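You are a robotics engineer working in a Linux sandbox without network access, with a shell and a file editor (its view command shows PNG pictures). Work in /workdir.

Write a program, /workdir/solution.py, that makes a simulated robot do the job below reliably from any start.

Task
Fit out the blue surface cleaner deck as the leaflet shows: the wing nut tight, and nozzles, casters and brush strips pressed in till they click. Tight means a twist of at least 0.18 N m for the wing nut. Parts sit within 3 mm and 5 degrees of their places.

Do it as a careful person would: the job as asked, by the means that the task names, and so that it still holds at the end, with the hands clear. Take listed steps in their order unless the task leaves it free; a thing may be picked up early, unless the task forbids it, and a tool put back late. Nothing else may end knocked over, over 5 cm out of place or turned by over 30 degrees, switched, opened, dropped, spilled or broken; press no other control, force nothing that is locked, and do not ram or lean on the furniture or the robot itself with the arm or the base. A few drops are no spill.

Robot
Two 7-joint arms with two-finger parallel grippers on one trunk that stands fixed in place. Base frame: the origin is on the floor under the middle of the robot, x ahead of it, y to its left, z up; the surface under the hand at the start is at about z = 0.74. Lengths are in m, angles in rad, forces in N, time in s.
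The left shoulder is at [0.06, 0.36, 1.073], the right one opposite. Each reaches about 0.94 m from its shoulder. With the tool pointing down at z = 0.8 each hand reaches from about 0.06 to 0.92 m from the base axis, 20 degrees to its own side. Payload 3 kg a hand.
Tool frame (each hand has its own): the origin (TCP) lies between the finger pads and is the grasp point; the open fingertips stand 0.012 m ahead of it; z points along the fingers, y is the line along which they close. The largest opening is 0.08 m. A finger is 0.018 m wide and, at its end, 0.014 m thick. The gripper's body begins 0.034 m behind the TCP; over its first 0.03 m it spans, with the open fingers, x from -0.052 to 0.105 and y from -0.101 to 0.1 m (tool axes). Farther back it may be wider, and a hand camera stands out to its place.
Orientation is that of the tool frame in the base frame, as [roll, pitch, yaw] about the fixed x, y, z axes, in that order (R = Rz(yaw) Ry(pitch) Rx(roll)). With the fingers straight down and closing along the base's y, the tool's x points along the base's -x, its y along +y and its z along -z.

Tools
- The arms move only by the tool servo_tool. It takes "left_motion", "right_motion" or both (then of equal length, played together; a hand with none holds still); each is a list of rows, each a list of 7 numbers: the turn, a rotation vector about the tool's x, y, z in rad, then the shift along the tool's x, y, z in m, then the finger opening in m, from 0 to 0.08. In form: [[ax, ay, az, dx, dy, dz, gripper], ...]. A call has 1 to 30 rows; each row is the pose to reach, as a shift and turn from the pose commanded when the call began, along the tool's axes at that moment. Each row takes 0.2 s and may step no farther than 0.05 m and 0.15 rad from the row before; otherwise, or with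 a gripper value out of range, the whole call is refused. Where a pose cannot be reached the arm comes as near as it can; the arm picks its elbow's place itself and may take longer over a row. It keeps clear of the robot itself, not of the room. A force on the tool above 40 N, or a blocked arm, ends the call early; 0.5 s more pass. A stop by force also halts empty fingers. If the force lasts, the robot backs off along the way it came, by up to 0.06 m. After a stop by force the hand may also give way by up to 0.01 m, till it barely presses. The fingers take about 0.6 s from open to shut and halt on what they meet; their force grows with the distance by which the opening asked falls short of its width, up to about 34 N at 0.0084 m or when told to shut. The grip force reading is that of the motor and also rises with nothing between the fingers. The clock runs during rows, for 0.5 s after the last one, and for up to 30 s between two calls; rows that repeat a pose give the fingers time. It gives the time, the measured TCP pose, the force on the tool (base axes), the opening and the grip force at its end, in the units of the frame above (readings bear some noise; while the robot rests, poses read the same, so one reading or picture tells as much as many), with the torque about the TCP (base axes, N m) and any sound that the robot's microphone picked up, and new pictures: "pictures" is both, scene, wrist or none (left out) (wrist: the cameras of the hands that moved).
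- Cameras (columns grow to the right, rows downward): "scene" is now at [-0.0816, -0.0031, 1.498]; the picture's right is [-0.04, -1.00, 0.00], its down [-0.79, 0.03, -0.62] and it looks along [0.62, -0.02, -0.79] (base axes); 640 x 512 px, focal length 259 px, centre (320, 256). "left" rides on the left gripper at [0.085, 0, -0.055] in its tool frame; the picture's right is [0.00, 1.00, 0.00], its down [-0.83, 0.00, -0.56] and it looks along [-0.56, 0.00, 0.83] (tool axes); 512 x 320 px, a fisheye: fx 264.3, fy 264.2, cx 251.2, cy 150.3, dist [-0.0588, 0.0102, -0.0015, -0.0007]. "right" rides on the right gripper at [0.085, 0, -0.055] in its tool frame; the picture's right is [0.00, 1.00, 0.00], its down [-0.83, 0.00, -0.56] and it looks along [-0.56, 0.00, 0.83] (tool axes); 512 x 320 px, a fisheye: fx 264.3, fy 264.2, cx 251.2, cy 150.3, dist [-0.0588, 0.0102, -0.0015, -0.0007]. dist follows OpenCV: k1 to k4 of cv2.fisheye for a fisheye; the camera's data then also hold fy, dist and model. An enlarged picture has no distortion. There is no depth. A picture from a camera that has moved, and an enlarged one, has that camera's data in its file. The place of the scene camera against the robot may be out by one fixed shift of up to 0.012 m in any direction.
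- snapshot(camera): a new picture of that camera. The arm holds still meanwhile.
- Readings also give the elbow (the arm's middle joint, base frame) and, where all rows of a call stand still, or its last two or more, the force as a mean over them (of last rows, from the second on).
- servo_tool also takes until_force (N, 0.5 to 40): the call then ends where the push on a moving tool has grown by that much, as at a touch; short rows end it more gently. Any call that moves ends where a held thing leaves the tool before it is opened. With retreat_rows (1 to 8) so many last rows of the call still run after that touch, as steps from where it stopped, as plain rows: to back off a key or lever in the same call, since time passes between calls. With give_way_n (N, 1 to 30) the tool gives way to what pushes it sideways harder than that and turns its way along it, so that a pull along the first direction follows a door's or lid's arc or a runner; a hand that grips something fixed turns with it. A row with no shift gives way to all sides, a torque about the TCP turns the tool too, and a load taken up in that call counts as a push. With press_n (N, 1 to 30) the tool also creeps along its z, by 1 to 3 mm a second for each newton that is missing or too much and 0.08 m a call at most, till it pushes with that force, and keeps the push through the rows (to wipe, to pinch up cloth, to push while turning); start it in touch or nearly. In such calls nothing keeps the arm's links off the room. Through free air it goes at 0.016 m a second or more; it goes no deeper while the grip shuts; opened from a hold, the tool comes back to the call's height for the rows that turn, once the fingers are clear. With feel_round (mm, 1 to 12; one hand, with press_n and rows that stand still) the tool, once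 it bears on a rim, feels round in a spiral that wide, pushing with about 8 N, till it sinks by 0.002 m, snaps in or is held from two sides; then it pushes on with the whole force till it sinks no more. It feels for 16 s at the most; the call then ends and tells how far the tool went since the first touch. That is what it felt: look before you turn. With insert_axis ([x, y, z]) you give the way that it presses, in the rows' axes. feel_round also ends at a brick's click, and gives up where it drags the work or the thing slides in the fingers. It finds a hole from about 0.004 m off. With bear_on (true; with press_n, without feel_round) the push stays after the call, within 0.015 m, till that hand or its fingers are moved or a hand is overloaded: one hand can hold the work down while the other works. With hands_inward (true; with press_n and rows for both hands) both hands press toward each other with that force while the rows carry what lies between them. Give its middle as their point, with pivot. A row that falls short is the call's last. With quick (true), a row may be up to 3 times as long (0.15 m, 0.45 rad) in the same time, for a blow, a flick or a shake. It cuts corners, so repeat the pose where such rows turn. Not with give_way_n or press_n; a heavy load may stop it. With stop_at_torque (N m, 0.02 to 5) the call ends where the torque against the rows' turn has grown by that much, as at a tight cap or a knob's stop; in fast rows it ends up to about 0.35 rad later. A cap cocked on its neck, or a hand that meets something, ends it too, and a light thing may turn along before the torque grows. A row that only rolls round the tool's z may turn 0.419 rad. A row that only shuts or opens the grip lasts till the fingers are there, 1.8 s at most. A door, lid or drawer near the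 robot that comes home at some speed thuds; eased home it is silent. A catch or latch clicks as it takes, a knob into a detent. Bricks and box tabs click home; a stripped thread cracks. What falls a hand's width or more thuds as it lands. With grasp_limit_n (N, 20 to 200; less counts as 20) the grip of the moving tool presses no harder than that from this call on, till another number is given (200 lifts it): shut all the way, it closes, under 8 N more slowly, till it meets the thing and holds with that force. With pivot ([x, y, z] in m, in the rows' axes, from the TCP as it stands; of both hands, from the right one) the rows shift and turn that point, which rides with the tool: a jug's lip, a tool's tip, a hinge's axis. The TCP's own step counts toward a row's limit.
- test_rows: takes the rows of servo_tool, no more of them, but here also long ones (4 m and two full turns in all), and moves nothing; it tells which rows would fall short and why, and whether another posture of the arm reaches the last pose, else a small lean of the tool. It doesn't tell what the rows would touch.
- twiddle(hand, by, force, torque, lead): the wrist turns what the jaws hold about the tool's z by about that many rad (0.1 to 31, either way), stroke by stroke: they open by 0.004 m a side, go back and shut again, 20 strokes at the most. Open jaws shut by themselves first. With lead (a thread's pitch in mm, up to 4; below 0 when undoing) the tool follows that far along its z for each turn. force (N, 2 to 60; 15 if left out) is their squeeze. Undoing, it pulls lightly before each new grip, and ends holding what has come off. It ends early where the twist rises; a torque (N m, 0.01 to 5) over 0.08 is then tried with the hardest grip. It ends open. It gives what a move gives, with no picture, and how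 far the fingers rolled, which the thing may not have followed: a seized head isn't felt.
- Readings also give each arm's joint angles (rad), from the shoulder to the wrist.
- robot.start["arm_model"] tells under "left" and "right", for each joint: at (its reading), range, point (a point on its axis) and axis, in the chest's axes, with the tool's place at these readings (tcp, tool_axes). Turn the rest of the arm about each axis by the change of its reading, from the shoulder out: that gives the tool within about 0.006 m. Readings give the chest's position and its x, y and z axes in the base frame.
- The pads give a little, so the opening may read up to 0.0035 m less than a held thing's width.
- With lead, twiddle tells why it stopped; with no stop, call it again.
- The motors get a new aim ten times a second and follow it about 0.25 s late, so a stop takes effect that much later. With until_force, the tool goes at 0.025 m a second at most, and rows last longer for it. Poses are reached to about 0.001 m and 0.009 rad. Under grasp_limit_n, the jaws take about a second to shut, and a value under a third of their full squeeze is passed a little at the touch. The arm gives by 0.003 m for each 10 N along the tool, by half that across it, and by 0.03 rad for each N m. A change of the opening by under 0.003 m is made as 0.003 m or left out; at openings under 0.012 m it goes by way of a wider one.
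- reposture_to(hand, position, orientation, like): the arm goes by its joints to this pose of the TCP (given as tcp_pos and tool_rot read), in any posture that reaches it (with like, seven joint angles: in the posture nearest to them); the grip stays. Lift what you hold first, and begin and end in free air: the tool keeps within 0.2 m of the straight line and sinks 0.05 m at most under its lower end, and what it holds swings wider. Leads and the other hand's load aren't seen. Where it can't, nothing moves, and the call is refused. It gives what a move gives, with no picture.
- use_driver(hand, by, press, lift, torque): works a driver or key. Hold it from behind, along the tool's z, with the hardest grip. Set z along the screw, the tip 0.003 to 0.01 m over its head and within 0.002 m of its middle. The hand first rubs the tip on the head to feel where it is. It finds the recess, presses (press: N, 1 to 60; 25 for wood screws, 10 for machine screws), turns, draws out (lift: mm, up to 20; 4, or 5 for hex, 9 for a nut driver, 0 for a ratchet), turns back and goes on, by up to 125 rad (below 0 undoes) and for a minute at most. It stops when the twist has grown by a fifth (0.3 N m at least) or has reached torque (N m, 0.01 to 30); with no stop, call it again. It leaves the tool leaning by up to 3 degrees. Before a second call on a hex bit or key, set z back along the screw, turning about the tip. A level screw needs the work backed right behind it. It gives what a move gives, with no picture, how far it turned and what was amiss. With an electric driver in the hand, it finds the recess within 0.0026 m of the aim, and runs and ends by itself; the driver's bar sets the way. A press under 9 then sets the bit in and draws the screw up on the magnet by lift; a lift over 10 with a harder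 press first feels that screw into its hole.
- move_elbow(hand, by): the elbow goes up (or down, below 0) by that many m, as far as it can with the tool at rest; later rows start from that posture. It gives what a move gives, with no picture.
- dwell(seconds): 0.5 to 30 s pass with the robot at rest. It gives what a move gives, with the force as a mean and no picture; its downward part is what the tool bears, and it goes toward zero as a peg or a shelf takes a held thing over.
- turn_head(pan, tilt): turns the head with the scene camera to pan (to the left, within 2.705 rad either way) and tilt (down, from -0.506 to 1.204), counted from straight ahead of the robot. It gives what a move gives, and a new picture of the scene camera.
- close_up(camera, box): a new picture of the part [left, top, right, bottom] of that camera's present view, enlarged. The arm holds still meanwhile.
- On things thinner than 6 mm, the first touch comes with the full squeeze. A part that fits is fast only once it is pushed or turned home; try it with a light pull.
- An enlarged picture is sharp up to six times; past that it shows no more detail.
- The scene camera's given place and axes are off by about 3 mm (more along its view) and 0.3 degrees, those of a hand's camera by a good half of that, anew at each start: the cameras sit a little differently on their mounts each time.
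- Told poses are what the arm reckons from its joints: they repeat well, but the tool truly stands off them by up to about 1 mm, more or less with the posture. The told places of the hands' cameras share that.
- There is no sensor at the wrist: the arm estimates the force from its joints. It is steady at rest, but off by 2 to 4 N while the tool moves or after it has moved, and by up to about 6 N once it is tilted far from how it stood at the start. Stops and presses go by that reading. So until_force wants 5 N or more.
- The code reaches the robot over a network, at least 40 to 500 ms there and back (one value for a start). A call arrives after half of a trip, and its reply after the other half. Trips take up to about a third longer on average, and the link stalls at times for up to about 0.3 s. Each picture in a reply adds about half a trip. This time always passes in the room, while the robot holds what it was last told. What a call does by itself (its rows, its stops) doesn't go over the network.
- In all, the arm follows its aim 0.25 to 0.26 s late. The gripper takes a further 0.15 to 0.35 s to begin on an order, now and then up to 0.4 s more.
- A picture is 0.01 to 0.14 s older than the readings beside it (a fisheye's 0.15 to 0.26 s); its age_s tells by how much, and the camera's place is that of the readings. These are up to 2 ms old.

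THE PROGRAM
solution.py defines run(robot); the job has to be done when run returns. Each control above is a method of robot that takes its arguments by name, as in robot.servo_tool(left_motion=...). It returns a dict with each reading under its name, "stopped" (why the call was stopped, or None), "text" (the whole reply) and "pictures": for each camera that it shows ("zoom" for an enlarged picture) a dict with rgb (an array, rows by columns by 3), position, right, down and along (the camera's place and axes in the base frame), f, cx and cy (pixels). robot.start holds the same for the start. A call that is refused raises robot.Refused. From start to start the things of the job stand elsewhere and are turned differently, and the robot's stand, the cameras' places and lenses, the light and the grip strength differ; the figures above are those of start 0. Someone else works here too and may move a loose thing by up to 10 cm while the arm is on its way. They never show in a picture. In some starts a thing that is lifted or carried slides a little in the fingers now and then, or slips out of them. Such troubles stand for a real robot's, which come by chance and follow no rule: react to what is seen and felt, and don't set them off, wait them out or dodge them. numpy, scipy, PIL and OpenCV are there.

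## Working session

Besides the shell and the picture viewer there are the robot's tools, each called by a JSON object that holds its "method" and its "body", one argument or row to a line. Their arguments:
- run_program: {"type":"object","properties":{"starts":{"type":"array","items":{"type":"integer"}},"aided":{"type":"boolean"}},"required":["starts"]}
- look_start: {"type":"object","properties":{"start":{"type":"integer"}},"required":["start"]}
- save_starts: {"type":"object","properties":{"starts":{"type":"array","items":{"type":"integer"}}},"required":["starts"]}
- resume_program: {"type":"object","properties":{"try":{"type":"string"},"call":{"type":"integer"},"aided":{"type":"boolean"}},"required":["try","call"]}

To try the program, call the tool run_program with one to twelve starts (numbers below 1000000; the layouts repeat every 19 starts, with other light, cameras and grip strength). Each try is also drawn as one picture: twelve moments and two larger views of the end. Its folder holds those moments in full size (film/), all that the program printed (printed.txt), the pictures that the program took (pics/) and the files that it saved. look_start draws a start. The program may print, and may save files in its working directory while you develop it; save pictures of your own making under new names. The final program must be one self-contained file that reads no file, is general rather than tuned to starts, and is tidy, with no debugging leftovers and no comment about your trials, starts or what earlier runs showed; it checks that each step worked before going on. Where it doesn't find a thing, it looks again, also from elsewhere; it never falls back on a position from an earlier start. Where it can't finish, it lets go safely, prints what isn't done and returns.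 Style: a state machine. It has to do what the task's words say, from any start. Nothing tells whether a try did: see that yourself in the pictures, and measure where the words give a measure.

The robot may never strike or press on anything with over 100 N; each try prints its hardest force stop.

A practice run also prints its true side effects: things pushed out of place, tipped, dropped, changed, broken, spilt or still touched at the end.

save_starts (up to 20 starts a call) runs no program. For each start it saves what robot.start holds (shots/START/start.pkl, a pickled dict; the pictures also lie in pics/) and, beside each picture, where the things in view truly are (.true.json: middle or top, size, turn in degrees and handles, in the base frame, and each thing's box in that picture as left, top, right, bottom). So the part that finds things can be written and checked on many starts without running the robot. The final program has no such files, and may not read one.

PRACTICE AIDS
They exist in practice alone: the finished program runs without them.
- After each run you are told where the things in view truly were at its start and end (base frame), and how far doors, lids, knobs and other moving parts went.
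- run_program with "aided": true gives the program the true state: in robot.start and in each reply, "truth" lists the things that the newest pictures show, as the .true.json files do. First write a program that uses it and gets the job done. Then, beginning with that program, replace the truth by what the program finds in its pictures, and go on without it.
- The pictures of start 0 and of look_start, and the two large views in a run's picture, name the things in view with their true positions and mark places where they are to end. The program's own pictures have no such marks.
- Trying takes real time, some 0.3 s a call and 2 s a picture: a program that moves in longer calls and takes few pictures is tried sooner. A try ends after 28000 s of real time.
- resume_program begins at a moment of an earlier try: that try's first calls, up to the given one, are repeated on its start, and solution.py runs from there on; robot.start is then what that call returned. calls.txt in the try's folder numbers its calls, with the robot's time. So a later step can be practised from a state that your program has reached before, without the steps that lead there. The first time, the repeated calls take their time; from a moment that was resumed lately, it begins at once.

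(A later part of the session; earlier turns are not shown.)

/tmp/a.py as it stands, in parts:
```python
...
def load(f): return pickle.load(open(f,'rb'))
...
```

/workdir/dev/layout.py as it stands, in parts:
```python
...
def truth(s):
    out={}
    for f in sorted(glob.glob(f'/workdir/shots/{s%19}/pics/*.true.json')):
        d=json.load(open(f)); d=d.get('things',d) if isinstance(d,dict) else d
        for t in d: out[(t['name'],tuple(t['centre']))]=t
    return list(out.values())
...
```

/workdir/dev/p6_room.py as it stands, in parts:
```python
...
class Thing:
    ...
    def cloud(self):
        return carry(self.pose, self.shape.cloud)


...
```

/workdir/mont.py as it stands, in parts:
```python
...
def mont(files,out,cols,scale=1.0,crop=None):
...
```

```bash
cd /workdir; cat dev/p6_room.py dev/p7_plan.py
```

```text
# ---------------------------------------------------------------- keeping clear of things

# Boxes in the tool frame, in mm: x from, to; y from, to; z from, to; the margin to keep.  The hand is the
# same on both sides of y = 0.  The first three are a finger, whose y counts from the face of its pad.
HAND_BOXES = MM * np.array([(-9, 9, 0, 14.5, -6.2, 12.2, 0.9), (-10, 10, 0, 21, -15, -6, 1.5),
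                            (-10.5, 10.5, 0, 26.5, -35, -15, 1.5), (-21, 21, 0, 101, -110, -34, 4),
                            (-32, 32, 0, 101, -110, -70, 5), (-53, -20, 0, 17, -100, -44, 5),
                            (76, 99, 0, 13, -85, -50, 5), (95, 112, 0, 13, -85, -60, 5),
                            (20, 90, 0, 13, -100, -72, 5), (-62, 62, 0, 62, -155, -107, 8),
                            (-48, 48, 0, 48, -250, -107, 8)])
MARGINS = HAND_BOXES[:, 6]
LINK_RADIUS = 0.075


def hand_boxes(opening, shut=None):
    """Low and high corners of the hand's boxes; the fingers fill their way from opening to shut."""
    low, high = HAND_BOXES[:, 0:6:2].copy(), HAND_BOXES[:, 1:6:2].copy()
    low[:3, 1] += (opening if shut is None else shut) / 2
    high[:3, 1] += opening / 2
    return low, high


def hand_corners(opening):
    low, high = hand_boxes(opening)
    picks = cuboid((0, 1), (0, 1), (0, 1))
    corners = low[:, None] + picks * (high - low)[:, None]
    return np.concatenate([corners, corners * [1, -1, 1]], axis=1)


@functools.lru_cache(maxsize=64)
def hand_cloud(opening_mm):
    """Points on the hand's surface, in the tool frame."""
    clouds = []
    for k, (low, high) in enumerate(zip(*hand_boxes(opening_mm * MM))):
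        counts = ((high - low) / (3 * MM if k < 3 else 9 * MM)).astype(int) + 2
        grid = cuboid(*(np.linspace(a, b, n) for a, b, n in zip(low, high, counts)))
        clouds.append(grid[np.any((grid == low) | (grid == high), axis=1)])
    cloud = np.concatenate(clouds)
    return np.concatenate([cloud, cloud * [1, -1, 1]])


def hand_gaps(local, opening, shut=None):
    """For each of the hand's boxes, the distance of the nearest of these points of the tool frame."""
    local = local[(np.abs(local[:, 0] - 0.025) < 0.11) & (np.abs(local[:, 1]) < 0.125) & (local[:, 2] < 0.035)]
    if not len(local):
        return np.full(len(HAND_BOXES), 0.03)
    local = np.column_stack([local[:, 0], np.abs(local[:, 1]), local[:, 2]]).T.astype(np.float32)
    low, high = (corner.astype(np.float32)[..., None] for corner in hand_boxes(opening, shut))
    outside = np.maximum(np.maximum(low - local, local - high), 0)
    return np.sqrt(np.sum(outside * outside, axis=1).min(axis=1))


def hand_shape(opening):
    """The fingers as they hide things from a camera."""
    outline = [(0, 12.2), (13, 12.2), (15, -6), (26.5, -24), (26.5, -36), (0, -36)]
    fingers = [[(x, side * (y + opening / MM / 2), z) for x in (-9.6, 9.6) for y, z in outline] for side in (-1, 1)]
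    body = cuboid((-21, 21), (-101, 101), (-110, -35))
    return Screen([Solid(corners) for corners in fingers + [body]])


def link_points(arm, joints):
    """Middles of balls that cover an arm from its shoulder to its wrist."""
    points = arm.chain(joints)[0][..., [1, 2, 3, 5, 6], :]
    shares = np.array([0.25, 0.5, 0.75, 1.0])[:, None, None]
    between = points[..., None, :-1, :] * (1 - shares) + points[..., None, 1:, :] * shares
    return between.reshape(*points.shape[:-2], -1, 3)


class Thing:
    def __init__(self, kind, pose, score=0.0):
        self.kind, self.shape, self.pose, self.score = kind, SHAPES[kind], pose, score

    @property
    def centre(self):
        return carry(self.pose, self.shape.centre)

    def cloud(self):
        return carry(self.pose, self.shape.cloud)


class Room:
    """What a hand, its load and its arm have to keep clear of."""

    def __init__(self, table, clouds):
        self.table = table
        self.cloud = np.concatenate([np.empty((0, 3)), *clouds])
        self.tree, self.columns = cKDTree(self.cloud), self.cloud.T.astype(np.float32)

    def hand_room(self, tool, opening, shut=None):
        """The least distance between the hand and anything, less the margins."""
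        lowest = (hand_corners(opening) @ tool[2, :3]).min(axis=1) + tool[2, 3] - self.table
        back = inverse(tool).astype(np.float32)
        gaps = hand_gaps((back[:3, :3] @ self.columns + back[:3, 3:]).T, opening, shut)
        return (np.minimum(gaps, lowest + 2 * MM * (np.arange(len(gaps)) == 0)) - MARGINS).min()

    def gap(self, points, most=0.03):
        return min(self.tree.query(points, distance_upper_bound=most)[0].min(), most)

    def arm_clear(self, arm, joints):
        balls = link_points(arm, joints)
        near = self.tree.query(balls, distance_upper_bound=LINK_RADIUS)[0] < LINK_RADIUS
        return ~(near | (balls[..., 2] < self.table + LINK_RADIUS + 0.01)).any(axis=-1)


# ---------------------------------------------------------------- ways to hold the parts

PAD = cuboid((-8.9, 8.9), (0,), (-6.2, 12.2)) * MM


class Grip:
    """The tool's pose in a part's frame.  Only a fitting grip may put the part in its place."""

    def __init__(self, pose, spot, width, cost, fitting):
        self.pose, self.spot, self.width, self.cost, self.fitting = pose, spot, width, cost, fitting

    @property
    def awkwardness(self):
        """What speaks against fitting the part with this grip."""
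        return self.cost + 2 * (tilt_of(self.pose) / (30 * DEG)) ** 2


def grips_at(spot, closings, width, cost, fitting=False, low=-99, high=99, step=15):
    """Grips that close on the spot along these lines, from all sides, with the pads between low and high in z."""
    grips = []
    for closing in closings:
        first = -Z if abs(closing[2]) < 0.9 else X
        first = unit(first - closing * (first @ closing))
        for pitch in np.arange(0, 360, step) * DEG:
            along = spins(closing, pitch) @ first
            for across in (closing, -closing):
                rot = np.column_stack([np.cross(across, along), across, along])
                heights = PAD @ rot[2] / MM
                tcp = np.array([*spot[:2], np.clip(spot[2], low - heights.min(), high - heights.max())])
                grips.append(Grip(frame(rot, tcp * MM), np.array(spot) * MM, width * MM, cost,
                                  fitting and along[2] < -0.65))
    return grips


def all_round(count):
    return [heading(k * np.pi / count) for k in range(count)]


def strip_grips(angle):
    way = heading(angle * DEG)
    return (grips_at(way * STRIP_RADIUS + 16 * Z, [way], 8, abs(angle) / 8, abs(angle) < 30, low=12)
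            + grips_at(way * STRIP_RADIUS + 18 * Z, [Z], 37, 2 + abs(angle) / 20))


GRIPS = {
    "bearing": grips_at((0, 0, 5), all_round(12), 32, 0, True, low=1.2),
    "bar": (grips_at((0, 0, 8), [Y], 26, 0, True, low=1.5)
            + [grip for x in (-50, 50) for grip in grips_at((x, 0, 8), [Y, Z], 12, 2)]),
    "nut": (grips_at((0, 0, 8), [Y], 15, 0, True, low=4) + grips_at((0, 0, 14), [X], 40, 0.3, True, low=3)
            + grips_at((0, 0, 10), [X], 40, 0, step=7.5) + grips_at((0, 0, 7), [Z], 15, 1.5)),
    "nozzle": (grips_at((0, 0, 7), all_round(6), 21.2, 0, True, low=2)
               + grips_at((0, 0, -7), all_round(6), 9, 0, high=-1.5) + grips_at((0, 0, 0.7), [Z], 27.5, 1.5)),
    "caster": (grips_at((0, 0, 27), [Y], 23.4, 0, True) + grips_at((5, 0, 29), [X], 36, 0.7, True)
               + grips_at((0, 0, -10), all_round(6), 10, 0, high=-1.5) + grips_at((2, 0, 14.5), [Z], 65, 2)
               + [grip for angle in (-45, -22, 22) for grip in grips_at((5, 0, 29), [spins(Y, angle * DEG) @ X], 36, 1.5)]),
    "strip": [grip for angle in (0, -12, 12, -24, 24, -36, 36) for grip in strip_grips(angle)],
}


# ---------------------------------------------------------------- planning

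HOVER = 0.06


def tilt_of(tool):
    return np.arccos(np.clip(-tool[2, 2], -1, 1))


def backed(tool, distance):
    return tool @ shift(z=-distance)


def raised(pose, height):
    return shift(z=height) @ pose


class Visit:
    """A hand at a part: its grip, its pose there, and the pose and posture from which it comes."""

    def __init__(self, hand, grip, tool, opening, hover, joints, cost):
        self.hand, self.grip, self.tool, self.opening = hand, grip, tool, opening
        self.hover, self.joints, self.cost = hover, joints, cost


class Handover:
    def __init__(self, giver, taker, cost):
        self.giver, self.taker, self.cost = giver, taker, cost


class Planner:
    """Finds how one part gets to its seat.  The seats are the poses that count as its place."""

    def __init__(self, arms, room, kind, seats, rise):
        self.arms, self.room, self.kind, self.seats, self.rise = arms, room, kind, seats, rise
        self.shape, self.postures, self.settings, self.slack = SHAPES[kind], {}, {}, 0
        fitting = [grip for grip in GRIPS[kind] if grip.fitting and self.straddles(grip, grip.width + 10 * MM)]
        self.fitting = sorted(fitting, key=lambda grip: grip.awkwardness)

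    def easiest(self, hand, pose):
        """A few of the least strained postures at the pose, and their strains."""
        key = (hand, *np.round(pose[:3].ravel(), 4) + 0.0)
        if key not in self.postures:
            joints = self.arms[hand].postures(pose)
            strain = self.arms[hand].strain(joints)
            best = np.argsort(strain)[:12:2]
            self.postures[key] = joints[best], strain[best]
        return self.postures[key]

    def least_strain(self, hand, pose):
        return self.easiest(hand, pose)[1].min(initial=np.inf)

    def posture(self, hand, poses):
        """Strain and posture at the first pose, from which the arm can follow on through the others."""
        arm = self.arms[hand]
        joints, strain = self.easiest(hand, poses[-1])
        if not len(joints):
            return None
        good = self.room.arm_clear(arm, joints)
        for pose in poses[-2::-1]:
            joints, reached = arm.track(joints, pose)
            good &= reached
        if not good.any():
            return None
        strain = np.where(good, np.maximum(strain, arm.strain(joints)), np.inf)
        return strain.min(), joints[strain.argmin()]

    def straddles(self, grip, opening):
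        """Whether the pads, and nothing else of the hand, meet the part."""
        local = carry(inverse(grip.pose), self.shape.cloud)
        spot = carry(inverse(grip.pose), grip.spot)
        gaps = hand_gaps(local, opening, grip.width + 1.5 * MM)
        return abs(spot[0]) < 8 * MM and -6 * MM < spot[2] < 10 * MM and gaps[:3].min() > 0 and gaps[3:].min() > 3 * MM

    def picks(self, part, hands=HANDS):
        """The ways to take the part from where it lies, best first."""
        visits, support = [], carry(part, self.shape.corners)[:, 2].min()
        for grip in GRIPS[self.kind]:
            tool = part @ grip.pose
            if tilt_of(tool) > 53 * DEG or abs(tool[2, 1]) > 0.15:
                continue
            tips = carry(tool, hand_corners(grip.width + 8 * MM)[0])[:, 2].min()
            tool = raised(tool, max(support + 1.2 * MM - tips, 0))
            grip = Grip(inverse(part) @ tool, grip.spot, grip.width, grip.cost, grip.fitting)
            for play, cost in ((16 * MM, 0), (10 * MM, 0.3), (6 * MM, 1)):
                opening = grip.width + play
                room = self.room.hand_room(tool, opening, grip.width)
                if room > 0 and self.straddles(grip, opening):
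                    break
            else:
                continue
            if not all(self.room.hand_room(backed(tool, back), opening) > 0 for back in (0.015, 0.035, HOVER)):
                continue
            cost += grip.cost + (tilt_of(tool) / (45 * DEG)) ** 2
            for hand in hands:
                found = self.posture(hand, [backed(tool, HOVER), tool])
                if found:
                    visits.append(Visit(hand, grip, tool, opening, backed(tool, HOVER), found[1], cost + found[0]))
        return sorted(visits, key=lambda visit: visit.cost)

    def setting(self, hand, grip, part, rise):
        """The visit that sets the part down from above at that pose, if there is room and reach."""
        tool, opening = part @ grip.pose, min(grip.width + 10 * MM, OPEN)
        key = (hand, grip.width, *np.round(tool[:3].ravel(), 4) + 0.0)
        if key not in self.settings:
            poses = [tool, raised(tool, rise / 2), raised(tool, rise), backed(tool, 0.02), backed(tool, 0.045)]
            clear = all(self.room.hand_room(pose, opening, grip.width) > -self.slack for pose in poses)
            self.settings[key] = clear and self.posture(hand, [raised(tool, rise), backed(tool, 0.045), tool])
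        found = self.settings[key]
        return found and Visit(hand, grip, tool, opening, raised(tool, rise), found[1], found[0] + grip.awkwardness)

    def seating(self, hand, grip):
        """The best way to put the part in its place with this grip."""
        if not grip.fitting:
            return None
        strains = [self.least_strain(hand, seat @ grip.pose) for seat in self.seats]
        visits = (self.setting(hand, grip, self.seats[k], self.rise) for k in np.argsort(strains) if strains[k] < np.inf)
        return next(filter(None, visits), None)

    @staticmethod
    def between_hands(giving, taking):
        """The room that two hands on one part leave each other, as one comes and the other goes."""
        room = np.inf
        for moving, still in ((taking, giving), (giving, taking)):
            cloud = carry(inverse(moving.pose) @ still.pose, hand_cloud(round(still.width / MM)))
            for back in (0, 0.012, 0.03):
                gaps = hand_gaps(cloud + back * Z, moving.width + 9 * MM, moving.width)
                room = min(room, (gaps - MARGINS).min())
                if room <= 0:
                    return room
        return room

    def meeting(self, giver, giving, taking):
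        """Where in free air both arms hold the part at ease."""
        taker = OTHER[giver]
        across = unit((backed(taking.pose, 0.2) - backed(giving.pose, 0.2))[:3, 3])
        down = giving.pose[:3, 2] + taking.pose[:3, 2] + 0.01 * giving.pose[:3, 0]
        down = unit(down - across * (down @ across))
        side = self.arms[taker].side * Y
        level = frame(np.column_stack([side, -Z, np.cross(side, -Z)]) @ np.array([across, down, np.cross(across, down)]))
        level = level @ shift(*-(giving.spot + taking.spot) / 2)
        best = None
        for roll, pitch, yaw in itertools.product((0, -25, 25), (0, -25, -50), (0, -35, 35)):
            part = (shift(0.47, 0, self.room.table + 0.24) @ turn(Z, yaw * DEG) @ turn(X, roll * DEG)
                    @ turn(Y, pitch * DEG) @ level)
            give, take = part @ giving.pose, part @ taking.pose
            gives = self.posture(giver, [give, backed(give, HOVER), give])
            if not gives or (best and gives[0] >= best.cost):
                continue
            takes = self.posture(taker, [backed(take, HOVER), take])
            if not takes or (best and gives[0] + takes[0] >= best.cost):
                continue
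            apart = cKDTree(link_points(self.arms[giver], gives[1])).query(link_points(self.arms[taker], takes[1]))[0]
            if apart.min() > 2.4 * LINK_RADIUS and min(self.room.hand_room(tool, OPEN) for tool in (give, take)) > 0.015:
                best = Handover(Visit(giver, giving, give, giving.width + 9 * MM, give, gives[1], 0),
                                Visit(taker, taking, take, taking.width + 12 * MM, backed(take, HOVER), takes[1], 0),
                                gives[0] + takes[0])
                if best.cost < 0.6:
                    break
        return best

    def handover(self, hand, grip, limit=np.inf):
        """The best way to pass the part to the other hand, in a grip with which that can seat it."""
        options = []
        for taking in self.fitting:
            if taking.awkwardness + 1.5 >= limit or (options and taking.awkwardness + 1.5 > min(options)[0]):
                break
            seating = self.seating(OTHER[hand], taking)
            room = self.between_hands(grip, taking) if seating and seating.cost + 1.5 < limit else -1
            if room > -self.slack:
                options.append((seating.cost + 1.5 + max(1 - room / (2 * MM), 0), len(options), taking))
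        best = None
        for cost, _, taking in sorted(options)[:4]:
            if cost >= limit:
                break
            meeting = self.meeting(hand, grip, taking)
            if meeting and cost + meeting.cost / 2 < limit:
                best, limit = meeting, cost + meeting.cost / 2
                best.cost = limit
        return best

    def onward(self, hand, grip, limit=np.inf):
        """What a hand that holds the part should do with it: seat it or hand it over."""
        seating = self.seating(hand, grip)
        if seating and seating.cost < limit:
            return self.handover(hand, grip, seating.cost - 1) or seating
        return self.handover(hand, grip, limit)

    def best_pick(self, picks, limit=12):
        """The pick that leads to the seat in the easiest way, with the cost of all that."""
        best = None
        for pick in picks[:24]:
            onward = pick.cost < limit and self.onward(pick.hand, pick.grip, limit - pick.cost)
            if onward:
                best, limit = pick, pick.cost + onward.cost
        return best, limit
```

```bash
cd /workdir; cat dev/exp0.py dev/exp1.py dev/exp1_keep.py dev/feas.py dev/truthworld.py dev/dbg.py dev/load.py dev/layout.py build.py mont.py
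```

```text
import pickle,time
np.set_printoptions(precision=4,suppress=True,linewidth=170)
def draw(view,items):
    im=view.rgb[:,:,::-1].copy()
    for k,(shape,pose) in enumerate(items):
        sh=shape.visible(carry(inverse(pose),view.eye)); P=carry(pose,shape.points[sh]); P=P[view.shows(P)]
        for u,v in view.project(P): cv2.circle(im,(int(round(u*16)),int(round(v*16))),10,[(0,255,255),(255,0,255),(255,255,0)][k%3],-1,cv2.LINE_AA,4)
    return im
SOCK=Shape([socket_solid(np.eye(4))],arc(6.1,SOCKET_TOP,pieces=18),step=0.7)
class E:
    def __init__(s,robot,layout):
        s.rig=Rig(robot); s.things=[t for t in map(thing_of,layout) if t]; s.n=0
        s.deck=[t for t in s.things if t.kind=='deck'][0]
        s.things.append(Thing('leaflet',shift(*(s.deck.pose[:3,3]+[0.2,0,0]))))
        call=s.rig.call
        def logged(c,**k):
            t=s.rig.reading['clock']; r=call(c,**k)
            if c!='close_up':
                o={a:b for a,b in k.items() if 'motion' not in a and a not in('position','orientation','like')}
                h=k.get('hand') or ('left' if 'left_motion' in k else 'right')
                extra=[l for l in r['text'].split('\n') if not l.startswith(('left','right','chest','head','clock','stops so','stopped in'))]
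                print('   ',c,h,o,'dt %.1f'%(r['clock']-t),'z %.4f'%r[h+'_tcp_pos'][2],'F',r[h+'_ft_force'],'Tz',r[h+'_ft_torque'][2],'w',r[h+'_grip_width'],r[h+'_grasp_force'],'STOP' if r['stopped'] else '',(r['stopped'] or '')[:110],extra)
            return r
        s.rig.call=logged
    def room(s,*but): return Room(0.74,[t.cloud() for t in s.things if t not in but])
    def save(s,name,view,items):
        s.n+=1; cv2.imwrite('%02d_%s.png'%(s.n,name),draw(view,items)); view.slopes={}
        pickle.dump(dict(rgb=view.rgb,f=view.f,cx=view.middle[0]+.5,cy=view.middle[1]+.5,pose=view.pose,items=[p for _,p in items],tool={h:s.rig.tool(h) for h in HANDS},w={h:s.rig.width(h) for h in HANDS}),open('%02d_%s.pkl'%(s.n,name),'wb'))
    def travel(s,h,pose,joints):
        rig=s.rig; T=rig.tool(h); H=0.97
        if T[2,3]<H-0.02: rig.glide(h,raised(T,H-T[2,3]))
        for back in (0,.04,.08):
            top=shift(*back*unit((rig.arms[h].shoulder-pose[:3,3])*[1,1,0]))@raised(pose,max(0,H-pose[2,3])); q,ok=rig.arms[h].track(joints[None],top)
            if ok[0]: break
        q0=rig.joints(h); rig.repose(h,top,q[0]); print('      dq max %.2f'%np.abs(q[0]-q0).max(),'got-like',rig.joints(h)-q[0],'err',gap_between(rig.tool(h),top))
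        if top[2,3]>pose[2,3]: rig.glide(h,pose); print('      hover q-like',rig.joints(h)-joints)
    def park(s,h):
        a=s.rig.arms[h]; T=shift(0.38,0.55*a.side,1.08)@DOWN; Q=a.postures(T); s.travel(h,T,Q[a.strain(Q).argmin()])
    def view(s,h,p,r):
        v=s.rig.look(h,p,r); v.screens=[(hand_shape(s.rig.width(k)),s.rig.tool(k)) for k in HANDS]; return v
    def seats(s,kind,k=0):
        D=s.deck.pose; allround=[turn(Z,a*15*DEG) for a in range(24)]; two=[np.eye(4),turn(Z,np.pi)]
        if kind=='bearing': return [D@shift(z=.052)@t for t in allround],0.052
        if kind=='bar': return [D@shift(z=.061)@t for t in two],0.043
        if kind=='nut': return [D@shift(z=.077)@t for t in allround],0.03
        if kind=='nozzle': return [D@shift(.092*(-1)**k,0,.079)@t for t in allround],0.03
        if kind=='caster': return [D@LUGS[k]@shift(.165,0,.066)@inverse(LUGS[k])],0.04
        if kind=='strip': return [D@turn(Z,k*np.pi/2)@shift(z=.070)],0.03
    def in_hand(s,h,th,guess,name):
        rig=s.rig; T=rig.tool(h); P=T@inverse(guess.pose)
        v=s.view(h,carry(P,th.shape.centre),min(th.shape.radius,0.07)+0.008)
        f=Fit(th.shape,P,[v],[.03,.15,.05,.003,.0005,.003],(4,2,1,.6),axes=T)
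        d=inverse(T)@f.pose@inverse(P)@T
        print('  in hand',name,'score %.2f'%f.score,'shift',(carry(inverse(T),carry(f.pose,th.shape.centre))-carry(inverse(T),carry(P,th.shape.centre)))/MM,'rot',rotvec_of(d)/DEG)
        s.save(name,v,[(th.shape,f.pose)])
        return Grip(inverse(f.pose)@T,guess.spot,guess.width,guess.cost,guess.fitting)
    def pick(s,th,k=0,hands=HANDS):
        rig=s.rig; t=time.time(); P=Planner(rig.arms,s.room(th),th.kind,*s.seats(th.kind,k))
        picks=P.picks(th.pose,hands); t1=time.time(); pick,c=P.best_pick(picks)
        print('PICK',th.kind,len(picks),'cost',c,'t',t1-t,time.time()-t1)
        h=pick.hand; print('  ',h,'tilt',tilt_of(pick.tool)/DEG,'spot',pick.grip.spot,'x',pick.tool[:3,0],'open',pick.opening)
        s.travel(h,pick.hover,pick.joints)
        v=s.view(h,th.centre,min(th.shape.radius,0.1)+0.015); v.screens.append((s.deck.shape,s.deck.pose))
        f=Fit(th.shape,th.pose,[v],[.01,.01,.1,.005,.005,.0005],(6,3,1.5,.8))
        print('  fit score %.2f'%f.score,(carry(f.pose,th.shape.centre)-th.centre)/MM,rotvec_of(f.pose@inverse(th.pose))/DEG); s.save(th.kind,v,[(th.shape,f.pose)])
        th.pose=f.pose; tool=th.pose@pick.grip.pose; tool[2,3]=pick.tool[2,3]
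        rig.glide(h,backed(tool,0.02),opening=pick.opening,rest=3)
        rig.glide(h,tool,until_force=10); print('      at',(inverse(tool)@rig.tool(h))[:3,3]/MM)
        rig.stay(h,opening=0); g=Grip(inverse(th.pose)@rig.tool(h),pick.grip.spot,pick.grip.width,pick.grip.cost,pick.grip.fitting)
        rig.glide(h,backed(tool,0.02),backed(tool,HOVER),step=0.02)
        return P,h,s.in_hand(h,th,g,'held')
    def hand_over(s,th,M):
        rig=s.rig; a,b=M.giver,M.taker
        print('HANDOVER',a.hand,'z',a.tool[:3,2],'taker z',b.tool[:3,2],'spot',b.grip.spot,'room',Planner.between_hands(a.grip,b.grip),'taker in part',b.grip.pose[:3,:3].T)
        s.travel(a.hand,a.tool,a.joints); g=s.in_hand(a.hand,th,a.grip,'giver')
        s.travel(b.hand,b.hover,b.joints)
        P=rig.tool(a.hand)@inverse(g.pose); v=s.view(b.hand,carry(P,th.shape.centre),th.shape.radius+0.012)
        f=Fit(th.shape,P,[v],[.02]*3+[.002]*3,(4,2,1,.6)); print('  taker sees %.2f'%f.score,(carry(f.pose,th.shape.centre)-carry(P,th.shape.centre))/MM,rotvec_of(f.pose@inverse(P))/DEG); s.save('taker',v,[(th.shape,f.pose)])
        tool=f.pose@b.grip.pose
        rig.glide(b.hand,backed(tool,0.03),opening=b.opening,rest=3); rig.glide(b.hand,tool,until_force=10); print('      at',(inverse(tool)@rig.tool(b.hand))[:3,3]/MM)
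        rig.stay(b.hand,opening=0); print('   giver force',rig.force(a.hand))
        rig.stay(a.hand,opening=a.opening); rig.glide(a.hand,backed(rig.tool(a.hand),0.02),backed(rig.tool(a.hand),0.08),step=0.02)
        g=s.in_hand(b.hand,th,b.grip,'taken'); s.park(a.hand)
        return b.hand,g
    def bring(s,th,k=0,hands=HANDS):
        rig=s.rig; P,h,g=s.pick(th,k,hands); P.slack=0.002; o=P.onward(h,g)
        if isinstance(o,Handover): h,g=s.hand_over(th,o)
        return s.deliver(th,P,h,g)
    def deliver(s,th,P,h,g):
        rig=s.rig; Arm.MARGIN=0.03; P.postures={}; o=P.seating(h,g); Arm.MARGIN=0.12
        print('SEAT',h,'tilt',tilt_of(o.tool)/DEG,'x',o.tool[:3,0]); seat=o.tool@inverse(g.pose)
        s.travel(h,o.hover,o.joints); g=s.in_hand(h,th,g,'over')
        if th.kind in('bearing','bar','nut'): shape,T=SHAPES['spindle'],s.deck.pose
        elif th.kind=='caster': shape,T=SOCK,seat@shift(z=-.066)
        elif th.kind=='nozzle': shape,T=SHAPES['bar'],s.deck.pose@shift(z=.061)
        else: shape,T=SHAPES['deck'],s.deck.pose
        c=carry(seat,[.128,0,0]) if th.kind=='strip' else seat[:3,3]
        v=s.view(h,c+[0,0,0.012],0.09 if th.kind=='strip' else 0.04); v.screens.append((th.shape,rig.tool(h)@inverse(g.pose)))
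        if th.kind=='nut': v.screens.append((SHAPES['bar'],s.deck.pose@shift(z=.061)))
        f=Fit(shape,T,[v],[.002,.002,.005,.003,.003,.0005],(3,1.5,.8)); print('  target %.2f'%f.score,(f.pose[:3,3]-T[:3,3])/MM); s.save('target',v,[(shape,f.pose)])
        return h,g,f.pose@inverse(T)@seat,P.rise
    def find(s,kind,i=0): return [t for t in s.things if t.kind==kind][i]
    def height(s,h,g,seat): 
        d=inverse(seat)@s.rig.tool(h)@inverse(g.pose); print('   part over seat',d[:3,3]/MM,rotvec_of(d)/DEG); return d[2,3]
    def leave(s,h,g,th,seat,name='left'):
        rig=s.rig; rig.stay(h,opening=g.width+0.01); T=rig.tool(h); rig.glide(h,backed(T,0.02),backed(T,0.06),step=0.02)
        v=s.view(h,carry(seat,th.shape.centre),min(th.shape.radius,.09)+0.015); f=Fit(th.shape,seat,[v],[.03,.03,.2,.001,.001,.003],(4,2,1)); d=inverse(seat)@f.pose
        print('  left at %.2f'%f.score,d[:3,3]/MM,rotvec_of(d)/DEG); s.save(name,v,[(th.shape,f.pose)]); th.pose=seat

def run(robot):
    s=resumed(robot); rig=s.rig; D=s.deck.pose
    s.find('bearing').pose=D@shift(z=.052); s.find('bar').pose=D@shift(z=.061); s.find('nut').pose=D@shift(z=.077)@turn(Z,55*DEG)
    s.find('nozzle').pose=D@shift(.092,0,.079)
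    def press(h,g,seat):
        ax=(rig.tool(h)[:3,:3].T@-Z).tolist()
        for n in (10,15,20,25,30):
            r=rig.stay(h,6,press_n=n,insert_axis=ax); z=s.height(h,g,seat)
            if 'heard' in r['text']: break
    th=s.find('caster',3); g=Grip(np.array([[-0.8780091862747428, -0.0037130720467451325, 0.4786293784476045, 0.0004994568956944168], [-0.0009863224521385926, 0.9999818226148308, 0.005948244105766028, -3.62222352010555e-05], [-0.4786427644759553, 0.004750530064851123, -0.8779968886499074, 0.02665899519067169], [0.0, 0.0, 0.0, 1.0]]),np.array([0,0,.027]),.0234,0,True)
    P=Planner(rig.arms,s.room(th),th.kind,*s.seats(th.kind,0)); P.slack=.002
    Arm.MARGIN=.03; o=P.seating('left',g); A=rig.arms['left']; top=raised(o.hover,.97-o.hover[2,3]); q=A.track(o.joints[None],top)[0][0]; q0=rig.joints('left'); print(q0,q)
    for f in (1,.9,.8,.6,.4):
        qq=q0+f*(q-q0)
        try: rig.repose('left',A.chain(qq)[2],qq); print('OK',f,rig.joints('left')-qq); break
        except robot.Refused as e: print(f,e)
    try: rig.repose('left',top,q); print('OK rest')
    except robot.Refused as e: print('rest',e); rig.glide('left',top); print(gap_between(rig.tool('left'),top),rig.joints('left'))
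    rig.glide('left',o.hover); print(gap_between(rig.tool('left'),o.hover),rig.joints('left'))
    s.travel=lambda *a,t=s.travel: None if gap_between(rig.tool(a[0]),a[1])[0]<.01 else t(*a)
    h,g,seat,rise=s.deliver(th,P,'left',g)
    rig.glide(h,raised(seat,0.022)@g.pose,step=0.01,rest=2); s.height(h,g,seat)
    rig.glide(h,raised(seat,-0.002)@g.pose,until_force=7); s.height(h,g,seat); press(h,g,seat)
    rig.glide(h,turn_about(seat[:3,3],Z*0.25)@rig.tool(h),step=0.005,stop_at_torque=0.4); s.height(h,g,seat)
    s.leave(h,g,th,seat)
    th=s.find('strip',2); h,g,seat,rise=s.bring(th,2,('left',))
    rig.glide(h,raised(seat,0.015)@g.pose,step=0.01,rest=2); s.height(h,g,seat)
    rig.glide(h,raised(seat,-0.012)@g.pose,until_force=7); s.height(h,g,seat); press(h,g,seat)
    s.leave(h,g,th,seat)

def run(robot):
    s=resumed(robot); rig=s.rig; D=s.deck.pose
    s.find('bearing').pose=D@shift(z=.052); s.find('bar').pose=D@shift(z=.061); s.find('nut').pose=D@shift(z=.077)@turn(Z,55*DEG)
    s.find('nozzle').pose=D@shift(.092,0,.079)
    def press(h,g,seat):
        ax=(rig.tool(h)[:3,:3].T@-Z).tolist()
        for n in (10,15,20,25,30):
            r=rig.stay(h,6,press_n=n,insert_axis=ax); z=s.height(h,g,seat)
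            if 'heard' in r['text']: break
    th=s.find('caster',3); g=Grip(np.array([[-0.8780091862747428, -0.0037130720467451325, 0.4786293784476045, 0.0004994568956944168], [-0.0009863224521385926, 0.9999818226148308, 0.005948244105766028, -3.62222352010555e-05], [-0.4786427644759553, 0.004750530064851123, -0.8779968886499074, 0.02665899519067169], [0.0, 0.0, 0.0, 1.0]]),np.array([0,0,.027]),.0234,0,True)
    P=Planner(rig.arms,s.room(th),th.kind,*s.seats(th.kind,0)); P.slack=.002
    h,g,seat,rise=s.deliver(th,P,'left',g)
    rig.glide(h,raised(seat,0.022)@g.pose,step=0.01,rest=2); s.height(h,g,seat)
    rig.glide(h,raised(seat,-0.002)@g.pose,until_force=7); s.height(h,g,seat); press(h,g,seat)
    rig.glide(h,turn_about(seat[:3,3],Z*0.25)@rig.tool(h),step=0.005,stop_at_torque=0.4); s.height(h,g,seat)
    s.leave(h,g,th,seat)
    th=s.find('strip',2); h,g,seat,rise=s.bring(th,2,('left',))
    rig.glide(h,raised(seat,0.015)@g.pose,step=0.01,rest=2); s.height(h,g,seat)
    rig.glide(h,raised(seat,-0.012)@g.pose,until_force=7); s.height(h,g,seat); press(h,g,seat)
    s.leave(h,g,th,seat)
import sys
exec(open('/workdir/solution.py').read())
sys.path.insert(0,'/workdir/dev')
from layout import truth
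for lay in map(int,sys.argv[1:]):
    class R: start=pickle.load(open(f'/workdir/shots/{lay}/start.pkl','rb'))
    s=E(R,truth(lay)); s.things.pop(); out=[]; t=time.time(); cnt={}
    for th in s.things:
        if th.kind in GRIPS:
            k=cnt[th.kind]=cnt.get(th.kind,-1)+1
            P=Planner(s.rig.arms,s.room(th),th.kind,*s.seats(th.kind,k))
            picks=P.picks(th.pose); pick,c=P.best_pick(picks)
            out.append(th.kind[:3]+':'+('%.1f'%c+pick.hand[0] if pick else 'reloc' if picks else 'NONE'))
    print(lay,' '.join(out),'t %.0f'%(time.time()-t),flush=True)
KINDS={'ball bearing':'bearing','spray bar':'bar','wing nut':'nut','cleaner nozzle':'nozzle','stem caster':'caster','brush strip':'strip','cleaner deck':'deck','parts block':'block'}
def thing_of(t):
    k=KINDS.get(t['name'])
    if not k: return None
    yaw,tilt=t['yaw']*DEG,t['tilt']*DEG
    R=turn(Z,yaw)@turn(X,tilt)
    if k=='nozzle' and t['tilt']>45: R=turn(Z,yaw-np.pi/2)@turn(X,tilt)
    if k=='strip': R=turn(Z,yaw+STRIPYAW)
    if k=='deck': return Thing(k,shift(*t['centre'][:2],0.74)@R)
    return Thing(k,shift(*t['centre'])@R@shift(*-SHAPES[k].centre))
STRIPYAW=np.pi/2
import pickle,sys,glob,time
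sys.path[:0]=['/workdir','/workdir/dev']
from mont import mont
def load(f): return pickle.load(open(f,'rb'))
def draw(view,items,scale=1,im=None):
    if im is None:
        im=view.rgb[:,:,::-1].copy()
        if scale!=1: im=cv2.resize(im,None,fx=scale,fy=scale,interpolation=cv2.INTER_CUBIC)
    for k,(shape,pose) in enumerate(items):
        sh=shape.visible(carry(inverse(pose),view.eye)); P=carry(pose,shape.points[sh]); P=P[view.shows(P)]
        for u,v in (view.project(P)+0.5)*scale-0.5:
            cv2.circle(im,(int(round(u*16)),int(round(v*16))),10,[(0,255,255),(255,0,255),(255,255,0)][k%3],-1,cv2.LINE_AA,4)
    return im
np.set_printoptions(precision=4,suppress=True,linewidth=170)
import glob
for _f in sorted(glob.glob('/workdir/dev/p[0-9]*.py')): exec(compile(open(_f).read(),_f,'exec'))
exec(open('/workdir/dev/dbg.py').read())
import json,glob,sys
def truth(s):
    out={}
    for f in sorted(glob.glob(f'/workdir/shots/{s%19}/pics/*.true.json')):
        d=json.load(open(f)); d=d.get('things',d) if isinstance(d,dict) else d
        for t in d: out[(t['name'],tuple(t['centre']))]=t
    return list(out.values())
if __name__=='__main__':
    for s in sys.argv[1:]:
        print('layout',s)
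        for t in truth(int(s)): print('  ',t['name'],t['centre'],t['yaw'],t['tilt'],t['size'] if 'leaf' in t['name'] or 'unl' in t['name'] or 'pist' in t['name'] else '')
import glob,sys
parts=sorted(glob.glob('/workdir/dev/p[0-9]*.py'))+['/workdir/dev/'+a for a in sys.argv[1:]]
open('/workdir/solution.py','w').write(''.join(open(p).read() for p in parts))
import sys,cv2,numpy as np
def mont(files,out,cols,scale=1.0,crop=None):
    ims=[]
    for f in files:
        im=cv2.imread(f) if isinstance(f,str) else f
        if crop: im=im[crop[1]:crop[3],crop[0]:crop[2]]
        if scale!=1: im=cv2.resize(im,None,fx=scale,fy=scale,interpolation=cv2.INTER_CUBIC if scale>1 else cv2.INTER_AREA)
        im=im.copy()
        if isinstance(f,str): cv2.putText(im,f[-34:],(3,12),0,0.4,(0,255,255),1)
        ims.append(im)
    h=max(i.shape[0] for i in ims);w=max(i.shape[1] for i in ims)
    rows=(len(ims)+cols-1)//cols
    M=np.zeros((rows*h,cols*w,3),np.uint8)
    for k,i in enumerate(ims): M[k//cols*h:k//cols*h+i.shape[0],k%cols*w:k%cols*w+i.shape[1]]=i
    cv2.imwrite(out,M)
if __name__=='__main__':
    mont(sys.argv[4:],sys.argv[1],int(sys.argv[2]),float(sys.argv[3]))
```

View /workdir/start0/pics/000_scene.png

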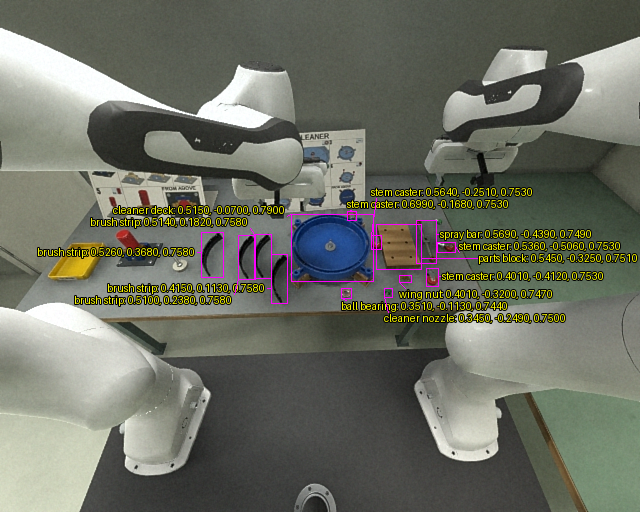

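```bash
cd /workdir; ls runs; for r in runs/00[0-9]*; do echo $r $(ls $r | head -8) $(ls $r/pics | wc -l); done; cat dev/base0.py; python dev/layout.py 0 | head -30; cat shots/0/pics/*scene*.true.json | head -c 1500
```

```text
002_start12
003_start12
004_start12
005_start17
006_start16
007_start16
008_start12
009_start100
009_start101
009_start102
009_start103
009_start104
009_start105
010_start12
011_start3
012_start3
013_start3
014_start3
015_start3
016_start3
017_start3
018_start3
019_start3
020_start3
021_start3
runs/002_start12 calls.txt deck.png film film.png leaf.png leaf1.png leaf2.png leaf3.png 22
runs/003_start12 pics 6
runs/004_start12 bar_side.pkl bar_side.png bar_top.pkl bar_top.png calls.txt cast_side.pkl cast_side.png cast_top.pkl 30
runs/005_start17 calls.txt deck_side.pkl deck_side.png deck_side2.pkl deck_side2.png deck_side3.pkl deck_side3.png film 24
runs/006_start16 calls.txt film film.png front.pkl front.png pics printed.txt side.pkl 14
runs/007_start16 calls.txt film film.png front.pkl front.png pics printed.txt side.pkl 18
runs/008_start12 calls.txt f0.pkl f0.png f40.pkl f40.png f80.pkl f80.png film 18
runs/009_start100 calls.txt film film.png left_a.pkl left_a.png left_b.pkl left_b.png left_c.pkl 18
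runs/009_start101 calls.txt film film.png left_a.pkl left_a.png left_b.pkl left_b.png left_c.pkl 18
runs/009_start102 calls.txt film film.png left_a.pkl left_a.png left_b.pkl left_b.png left_c.pkl 18
runs/009_start103 calls.txt film film.png left_a.pkl left_a.png left_b.pkl left_b.png left_c.pkl 18
runs/009_start104 calls.txt film film.png left_a.pkl left_a.png left_b.pkl left_b.png left_c.pkl 18
runs/009_start105 calls.txt film film.png left_a.pkl left_a.png left_b.pkl left_b.png left_c.pkl 18
import numpy as np, cv2, pickle, time
from scipy.spatial.transform import Rotation as Rot
def T(R=None,p=(0,0,0)):
    M=np.eye(4)
    if R is not None: M[:3,:3]=R
    M[:3,3]=p
    return M
def Rz(a): return Rot.from_rotvec([0,0,a]).as_matrix()
def Ry(a): return Rot.from_rotvec([0,a,0]).as_matrix()
def Rx(a): return Rot.from_rotvec([a,0,0]).as_matrix()
DOWN=np.diag([-1.,1,-1])
CAMP=np.array([0.085,0,-0.055]); CAMA=np.array([-0.564,0,0.826])
D=np.radians
class B:
    def __init__(s,robot):
        s.r=robot; s.last=robot.start; s.log=[]; s.grip={h:min(0.08,robot.start[h+'_grip_width']) for h in('left','right')}
    def call(s,name,**k):
        t=time.time(); r=getattr(s.r,name)(**k)
        if 'left_tcp_pos' in r: s.last=r
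        if r.get('stopped'): print('STOP',name,r['stopped'])
        return r
    def pose(s,h):
        return T(Rot.from_euler('xyz',s.last[h+'_tool_rot']).as_matrix(),s.last[h+'_tcp_pos'])
    def rows(s,h,G,g,step=0.045,rstep=0.14):
        P=s.pose(h); d=np.linalg.inv(P)@G; rv=Rot.from_matrix(d[:3,:3]).as_rotvec()
        n=int(max(1,np.ceil(np.linalg.norm(d[:3,3])/step),np.ceil(np.linalg.norm(rv)/rstep)))
        return [[*map(float,rv*k/n),*map(float,d[:3,3]*k/n),float(g)] for k in range(1,n+1)]
    def move(s,h,G,g=None,step=0.045,rstep=0.14,hold=1,**k):
        if g is not None: s.grip[h]=g
        while True:
            rows=s.rows(h,G,s.grip[h],step,rstep)
            rows+=[rows[-1]]*hold
            r=s.call('servo_tool',**{h+'_motion':rows[:30]},**k)
            if len(rows)<=30 or r['stopped']: break
        e=np.linalg.inv(s.pose(h))@G
        if np.linalg.norm(e[:3,3])>0.003: print('short',h,np.round(e[:3,3],4),r['text'].split('\n')[-1][:200])
        return r
    def aim(s,p,dist,yaw=0,tilt=0):
        """tool pose whose camera looks at p; tilt = camera axis from vertical (0 straight down)"""
        R=Rz(yaw)@Ry(D(34.3)-tilt)@DOWN
        return T(R,np.array(p)-R@CAMA*dist-R@CAMP)
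    def keep(s,name,r,key):
        p=dict(r['pictures'][key]); p['tool']={h:s.pose(h) for h in('left','right')}; p['truth']=r.get('truth'); p['grip']={h:s.last[h+'_grip_width'] for h in('left','right')}
        pickle.dump(p,open(name+'.pkl','wb')); cv2.imwrite(name+'.png',p['rgb'][:,:,::-1]); return p
    def zoom(s,h,name,half=60,c=(251,150)):
        hh=half*320/512
        return s.keep(name,s.call('close_up',camera=h,box=[int(c[0]-half),int(c[1]-hh),int(c[0]+half),int(c[1]+hh)]),'zoom')
    def snap(s,h,name): return s.keep(name,s.call('snapshot',camera=h),h)
layout 0
   ball bearing [0.351, -0.113, 0.744] 126.0 0 
   spray bar [0.569, -0.439, 0.749] 0.0 0 
   wing nut [0.401, -0.32, 0.747] -104.0 90 
   cleaner nozzle [0.668, -0.521, 0.75] 29.0 90 
   cleaner nozzle [0.345, -0.249, 0.75] 151.0 90 
   stem caster [0.699, -0.168, 0.753] 82.0 92 
   stem caster [0.401, -0.412, 0.753] -102.0 92 
   stem caster [0.564, -0.251, 0.753] -111.0 92 
   stem caster [0.536, -0.506, 0.753] -33.0 92 
   brush strip [0.415, 0.113, 0.758] -3.0 0 
   brush strip [0.514, 0.182, 0.758] -3.0 0 
   brush strip [0.51, 0.238, 0.758] 0.0 0 
   brush strip [0.526, 0.368, 0.758] -3.0 0 
   cleaner deck [0.515, -0.07, 0.79] -90.0 0 
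   parts block [0.545, -0.325, 0.751] -90.0 0 
{"time_s": 0.0, "things": [{"name": "ball bearing", "centre": [0.351, -0.113, 0.744], "size": [0.032, 0.032, 0.009], "yaw": 126.0, "tilt": 0, "foot_top_z": [0.74, 0.749], "box": [341, 288, 351, 298]}, {"name": "spray bar", "centre": [0.569, -0.439, 0.749], "size": [0.203, 0.026, 0.018], "yaw": 0.0, "tilt": 0, "foot_top_z": [0.74, 0.758], "box": [416, 220, 436, 263]}, {"name": "wing nut", "centre": [0.401, -0.32, 0.747], "size": [0.04, 0.015, 0.02], "yaw": -104.0, "tilt": 90, "foot_top_z": [0.74, 0.755], "box": [399, 275, 411, 282]}, {"name": "cleaner nozzle", "centre": [0.668, -0.521, 0.75], "size": [0.021, 0.021, 0.028], "yaw": 29.0, "tilt": 90, "foot_top_z": [0.74, 0.761]}, {"name": "cleaner nozzle", "centre": [0.345, -0.249, 0.75], "size": [0.021, 0.021, 0.028], "yaw": 151.0, "tilt": 90, "foot_top_z": [0.74, 0.761], "box": [384, 288, 392, 297]}, {"name": "stem caster", "centre": [0.699, -0.168, 0.753], "size": [0.036, 0.026, 0.065], "yaw": 82.0, "tilt": 92, "foot_top_z": [0.738, 0.767], "box": [347, 211, 356, 220]}, {"name": "stem caster", "centre": [0.401, -0.412, 0.753], "size": [0.036, 0.026, 0.065], "yaw": -102.0, "tilt": 92, "foot_top_z": [0.738, 0.767], "box": [426, 268, 438, 286]}, {"name": "stem caster", "centre": [0.564, -0.251, 0.753], "size": [0.036, 0.026, 0.065], "yaw": -111.0, "tilt": 92, "foot_top_z": [0.738, 0.767], "box": [371, 235, 381, 249]}, {"name": "stem caster", "centre": [0.536, -0.506, 0.753], "size": [0.036, 0.026, 0.065], "yaw": -33.0, "tilt": 92
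```

```bash
cd /workdir; cat > dev/maps.py <<'EOF'
exec(open('/workdir/dev/load.py').read())
exec(open('/workdir/dev/truthworld.py').read())
from layout import truth
COL={'bearing':(0,0,200),'bar':(90,90,90),'nut':(0,170,220),'nozzle':(0,160,0),'caster':(60,60,255),'strip':(0,0,0),'deck':(200,100,0),'block':(90,150,200)}
def px(p,S=500): return np.stack([(0.52-p[...,1])*S,(0.98-p[...,0])*S],-1)
def mapof(things,title='',S=500):
    im=np.full((int(.76*S),int(1.2*S),3),235,np.uint8)
    for t in sorted(things,key=lambda t:t.kind not in('deck','block')):
        if t.kind not in COL: continue
        for u,v in px(t.cloud(),S).astype(int):
            if 0<=u<im.shape[1] and 0<=v<im.shape[0]: im[v,u]=COL[t.kind]
    cv2.putText(im,title,(5,18),0,.6,(0,0,0),1); cv2.rectangle(im,(0,0),im.shape[1::-1],(0,0,0)); return im
if __name__=='__main__':
    ims=[mapof([t for t in map(thing_of,truth(l)) if t],str(l),330) for l in range(19)]
    mont(ims,'/workdir/v/a.png',4)
EOF
python dev/maps.py
```

```text
(no output)
```

View /workdir/v/a.png

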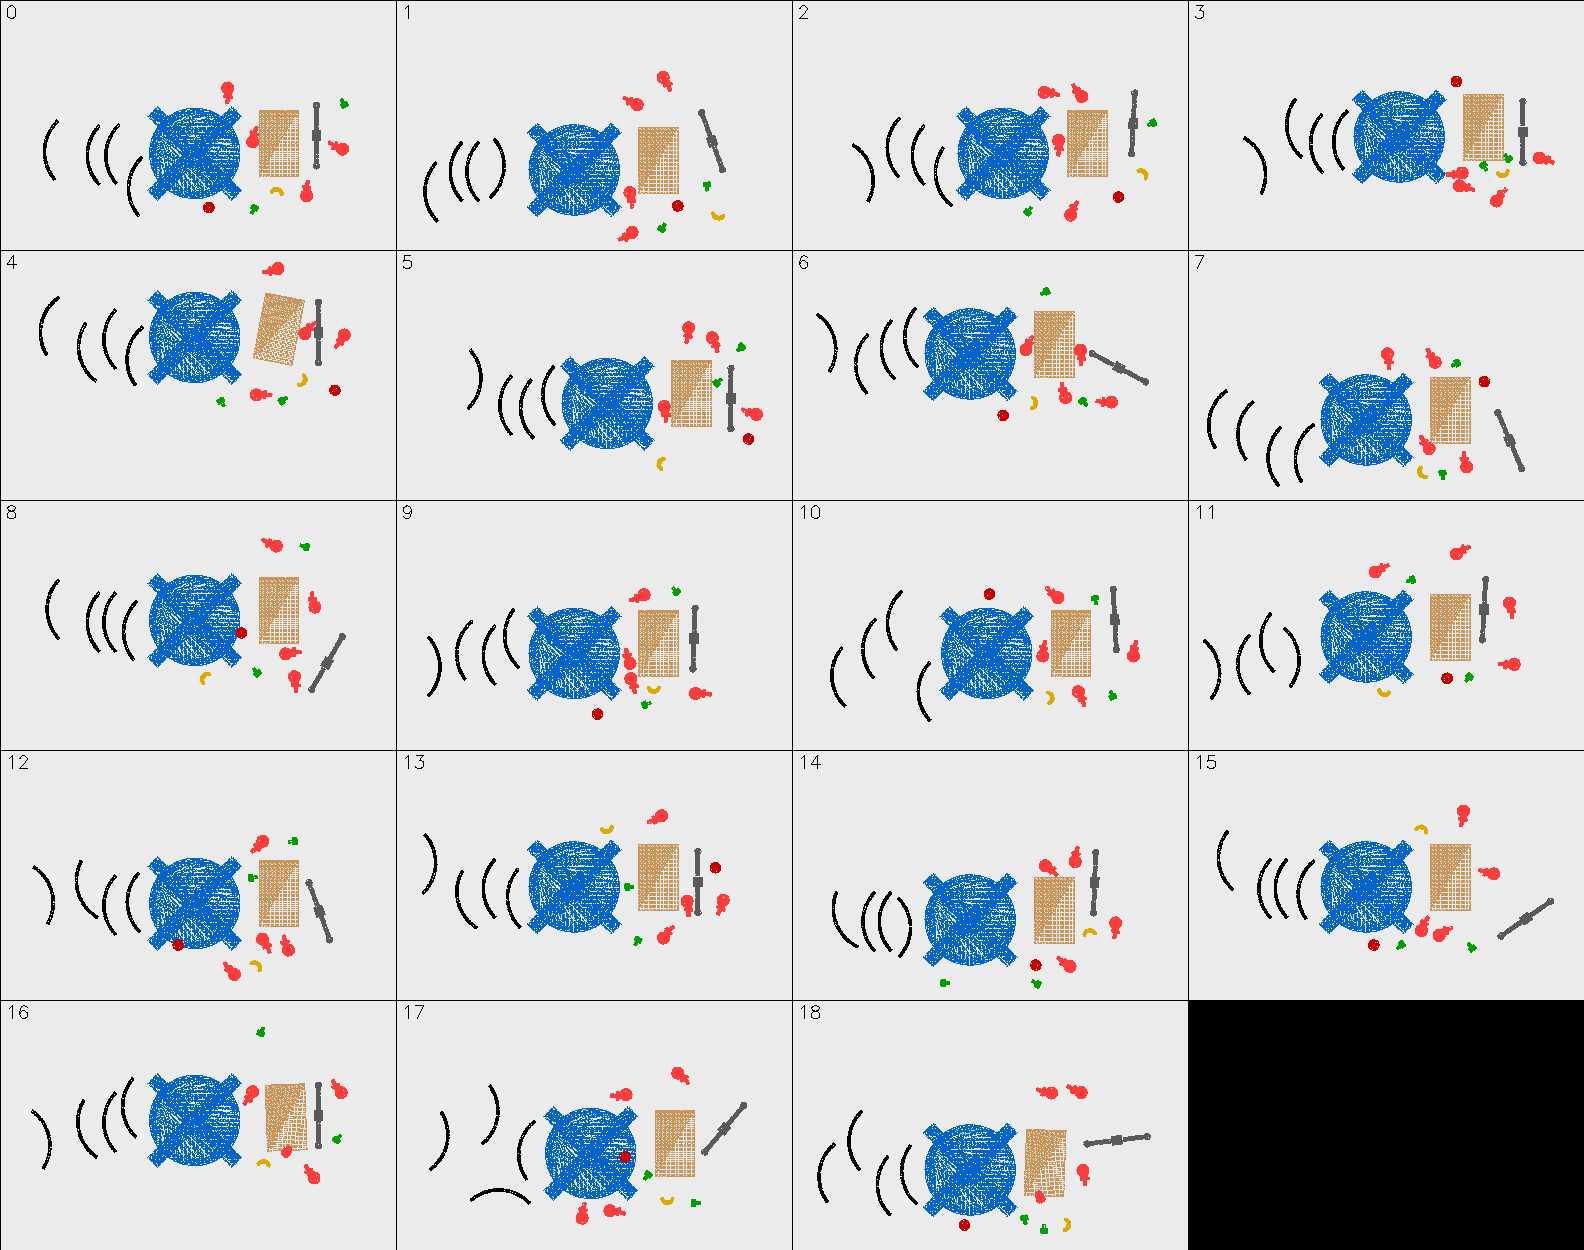

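```bash
cd /workdir; ls runs/009_start100; python mont.py v/b.png 3 0.9 runs/009_start10[0-5]/left_a.png; cat runs/009_start100/calls.txt | head -30
```

```text
calls.txt
film
film.png
left_a.pkl
left_a.png
left_b.pkl
left_b.png
left_c.pkl
left_c.png
pics
printed.txt
right_a.pkl
right_a.png
right_b.pkl
right_b.png
right_c.pkl
right_c.png
solution.py
1 0.1 s close_up
2 0.2 s close_up
3 0.4 s close_up
4 0.5 s close_up
5 3.4 s servo_tool
6 3.5 s close_up
7 3.6 s close_up
```

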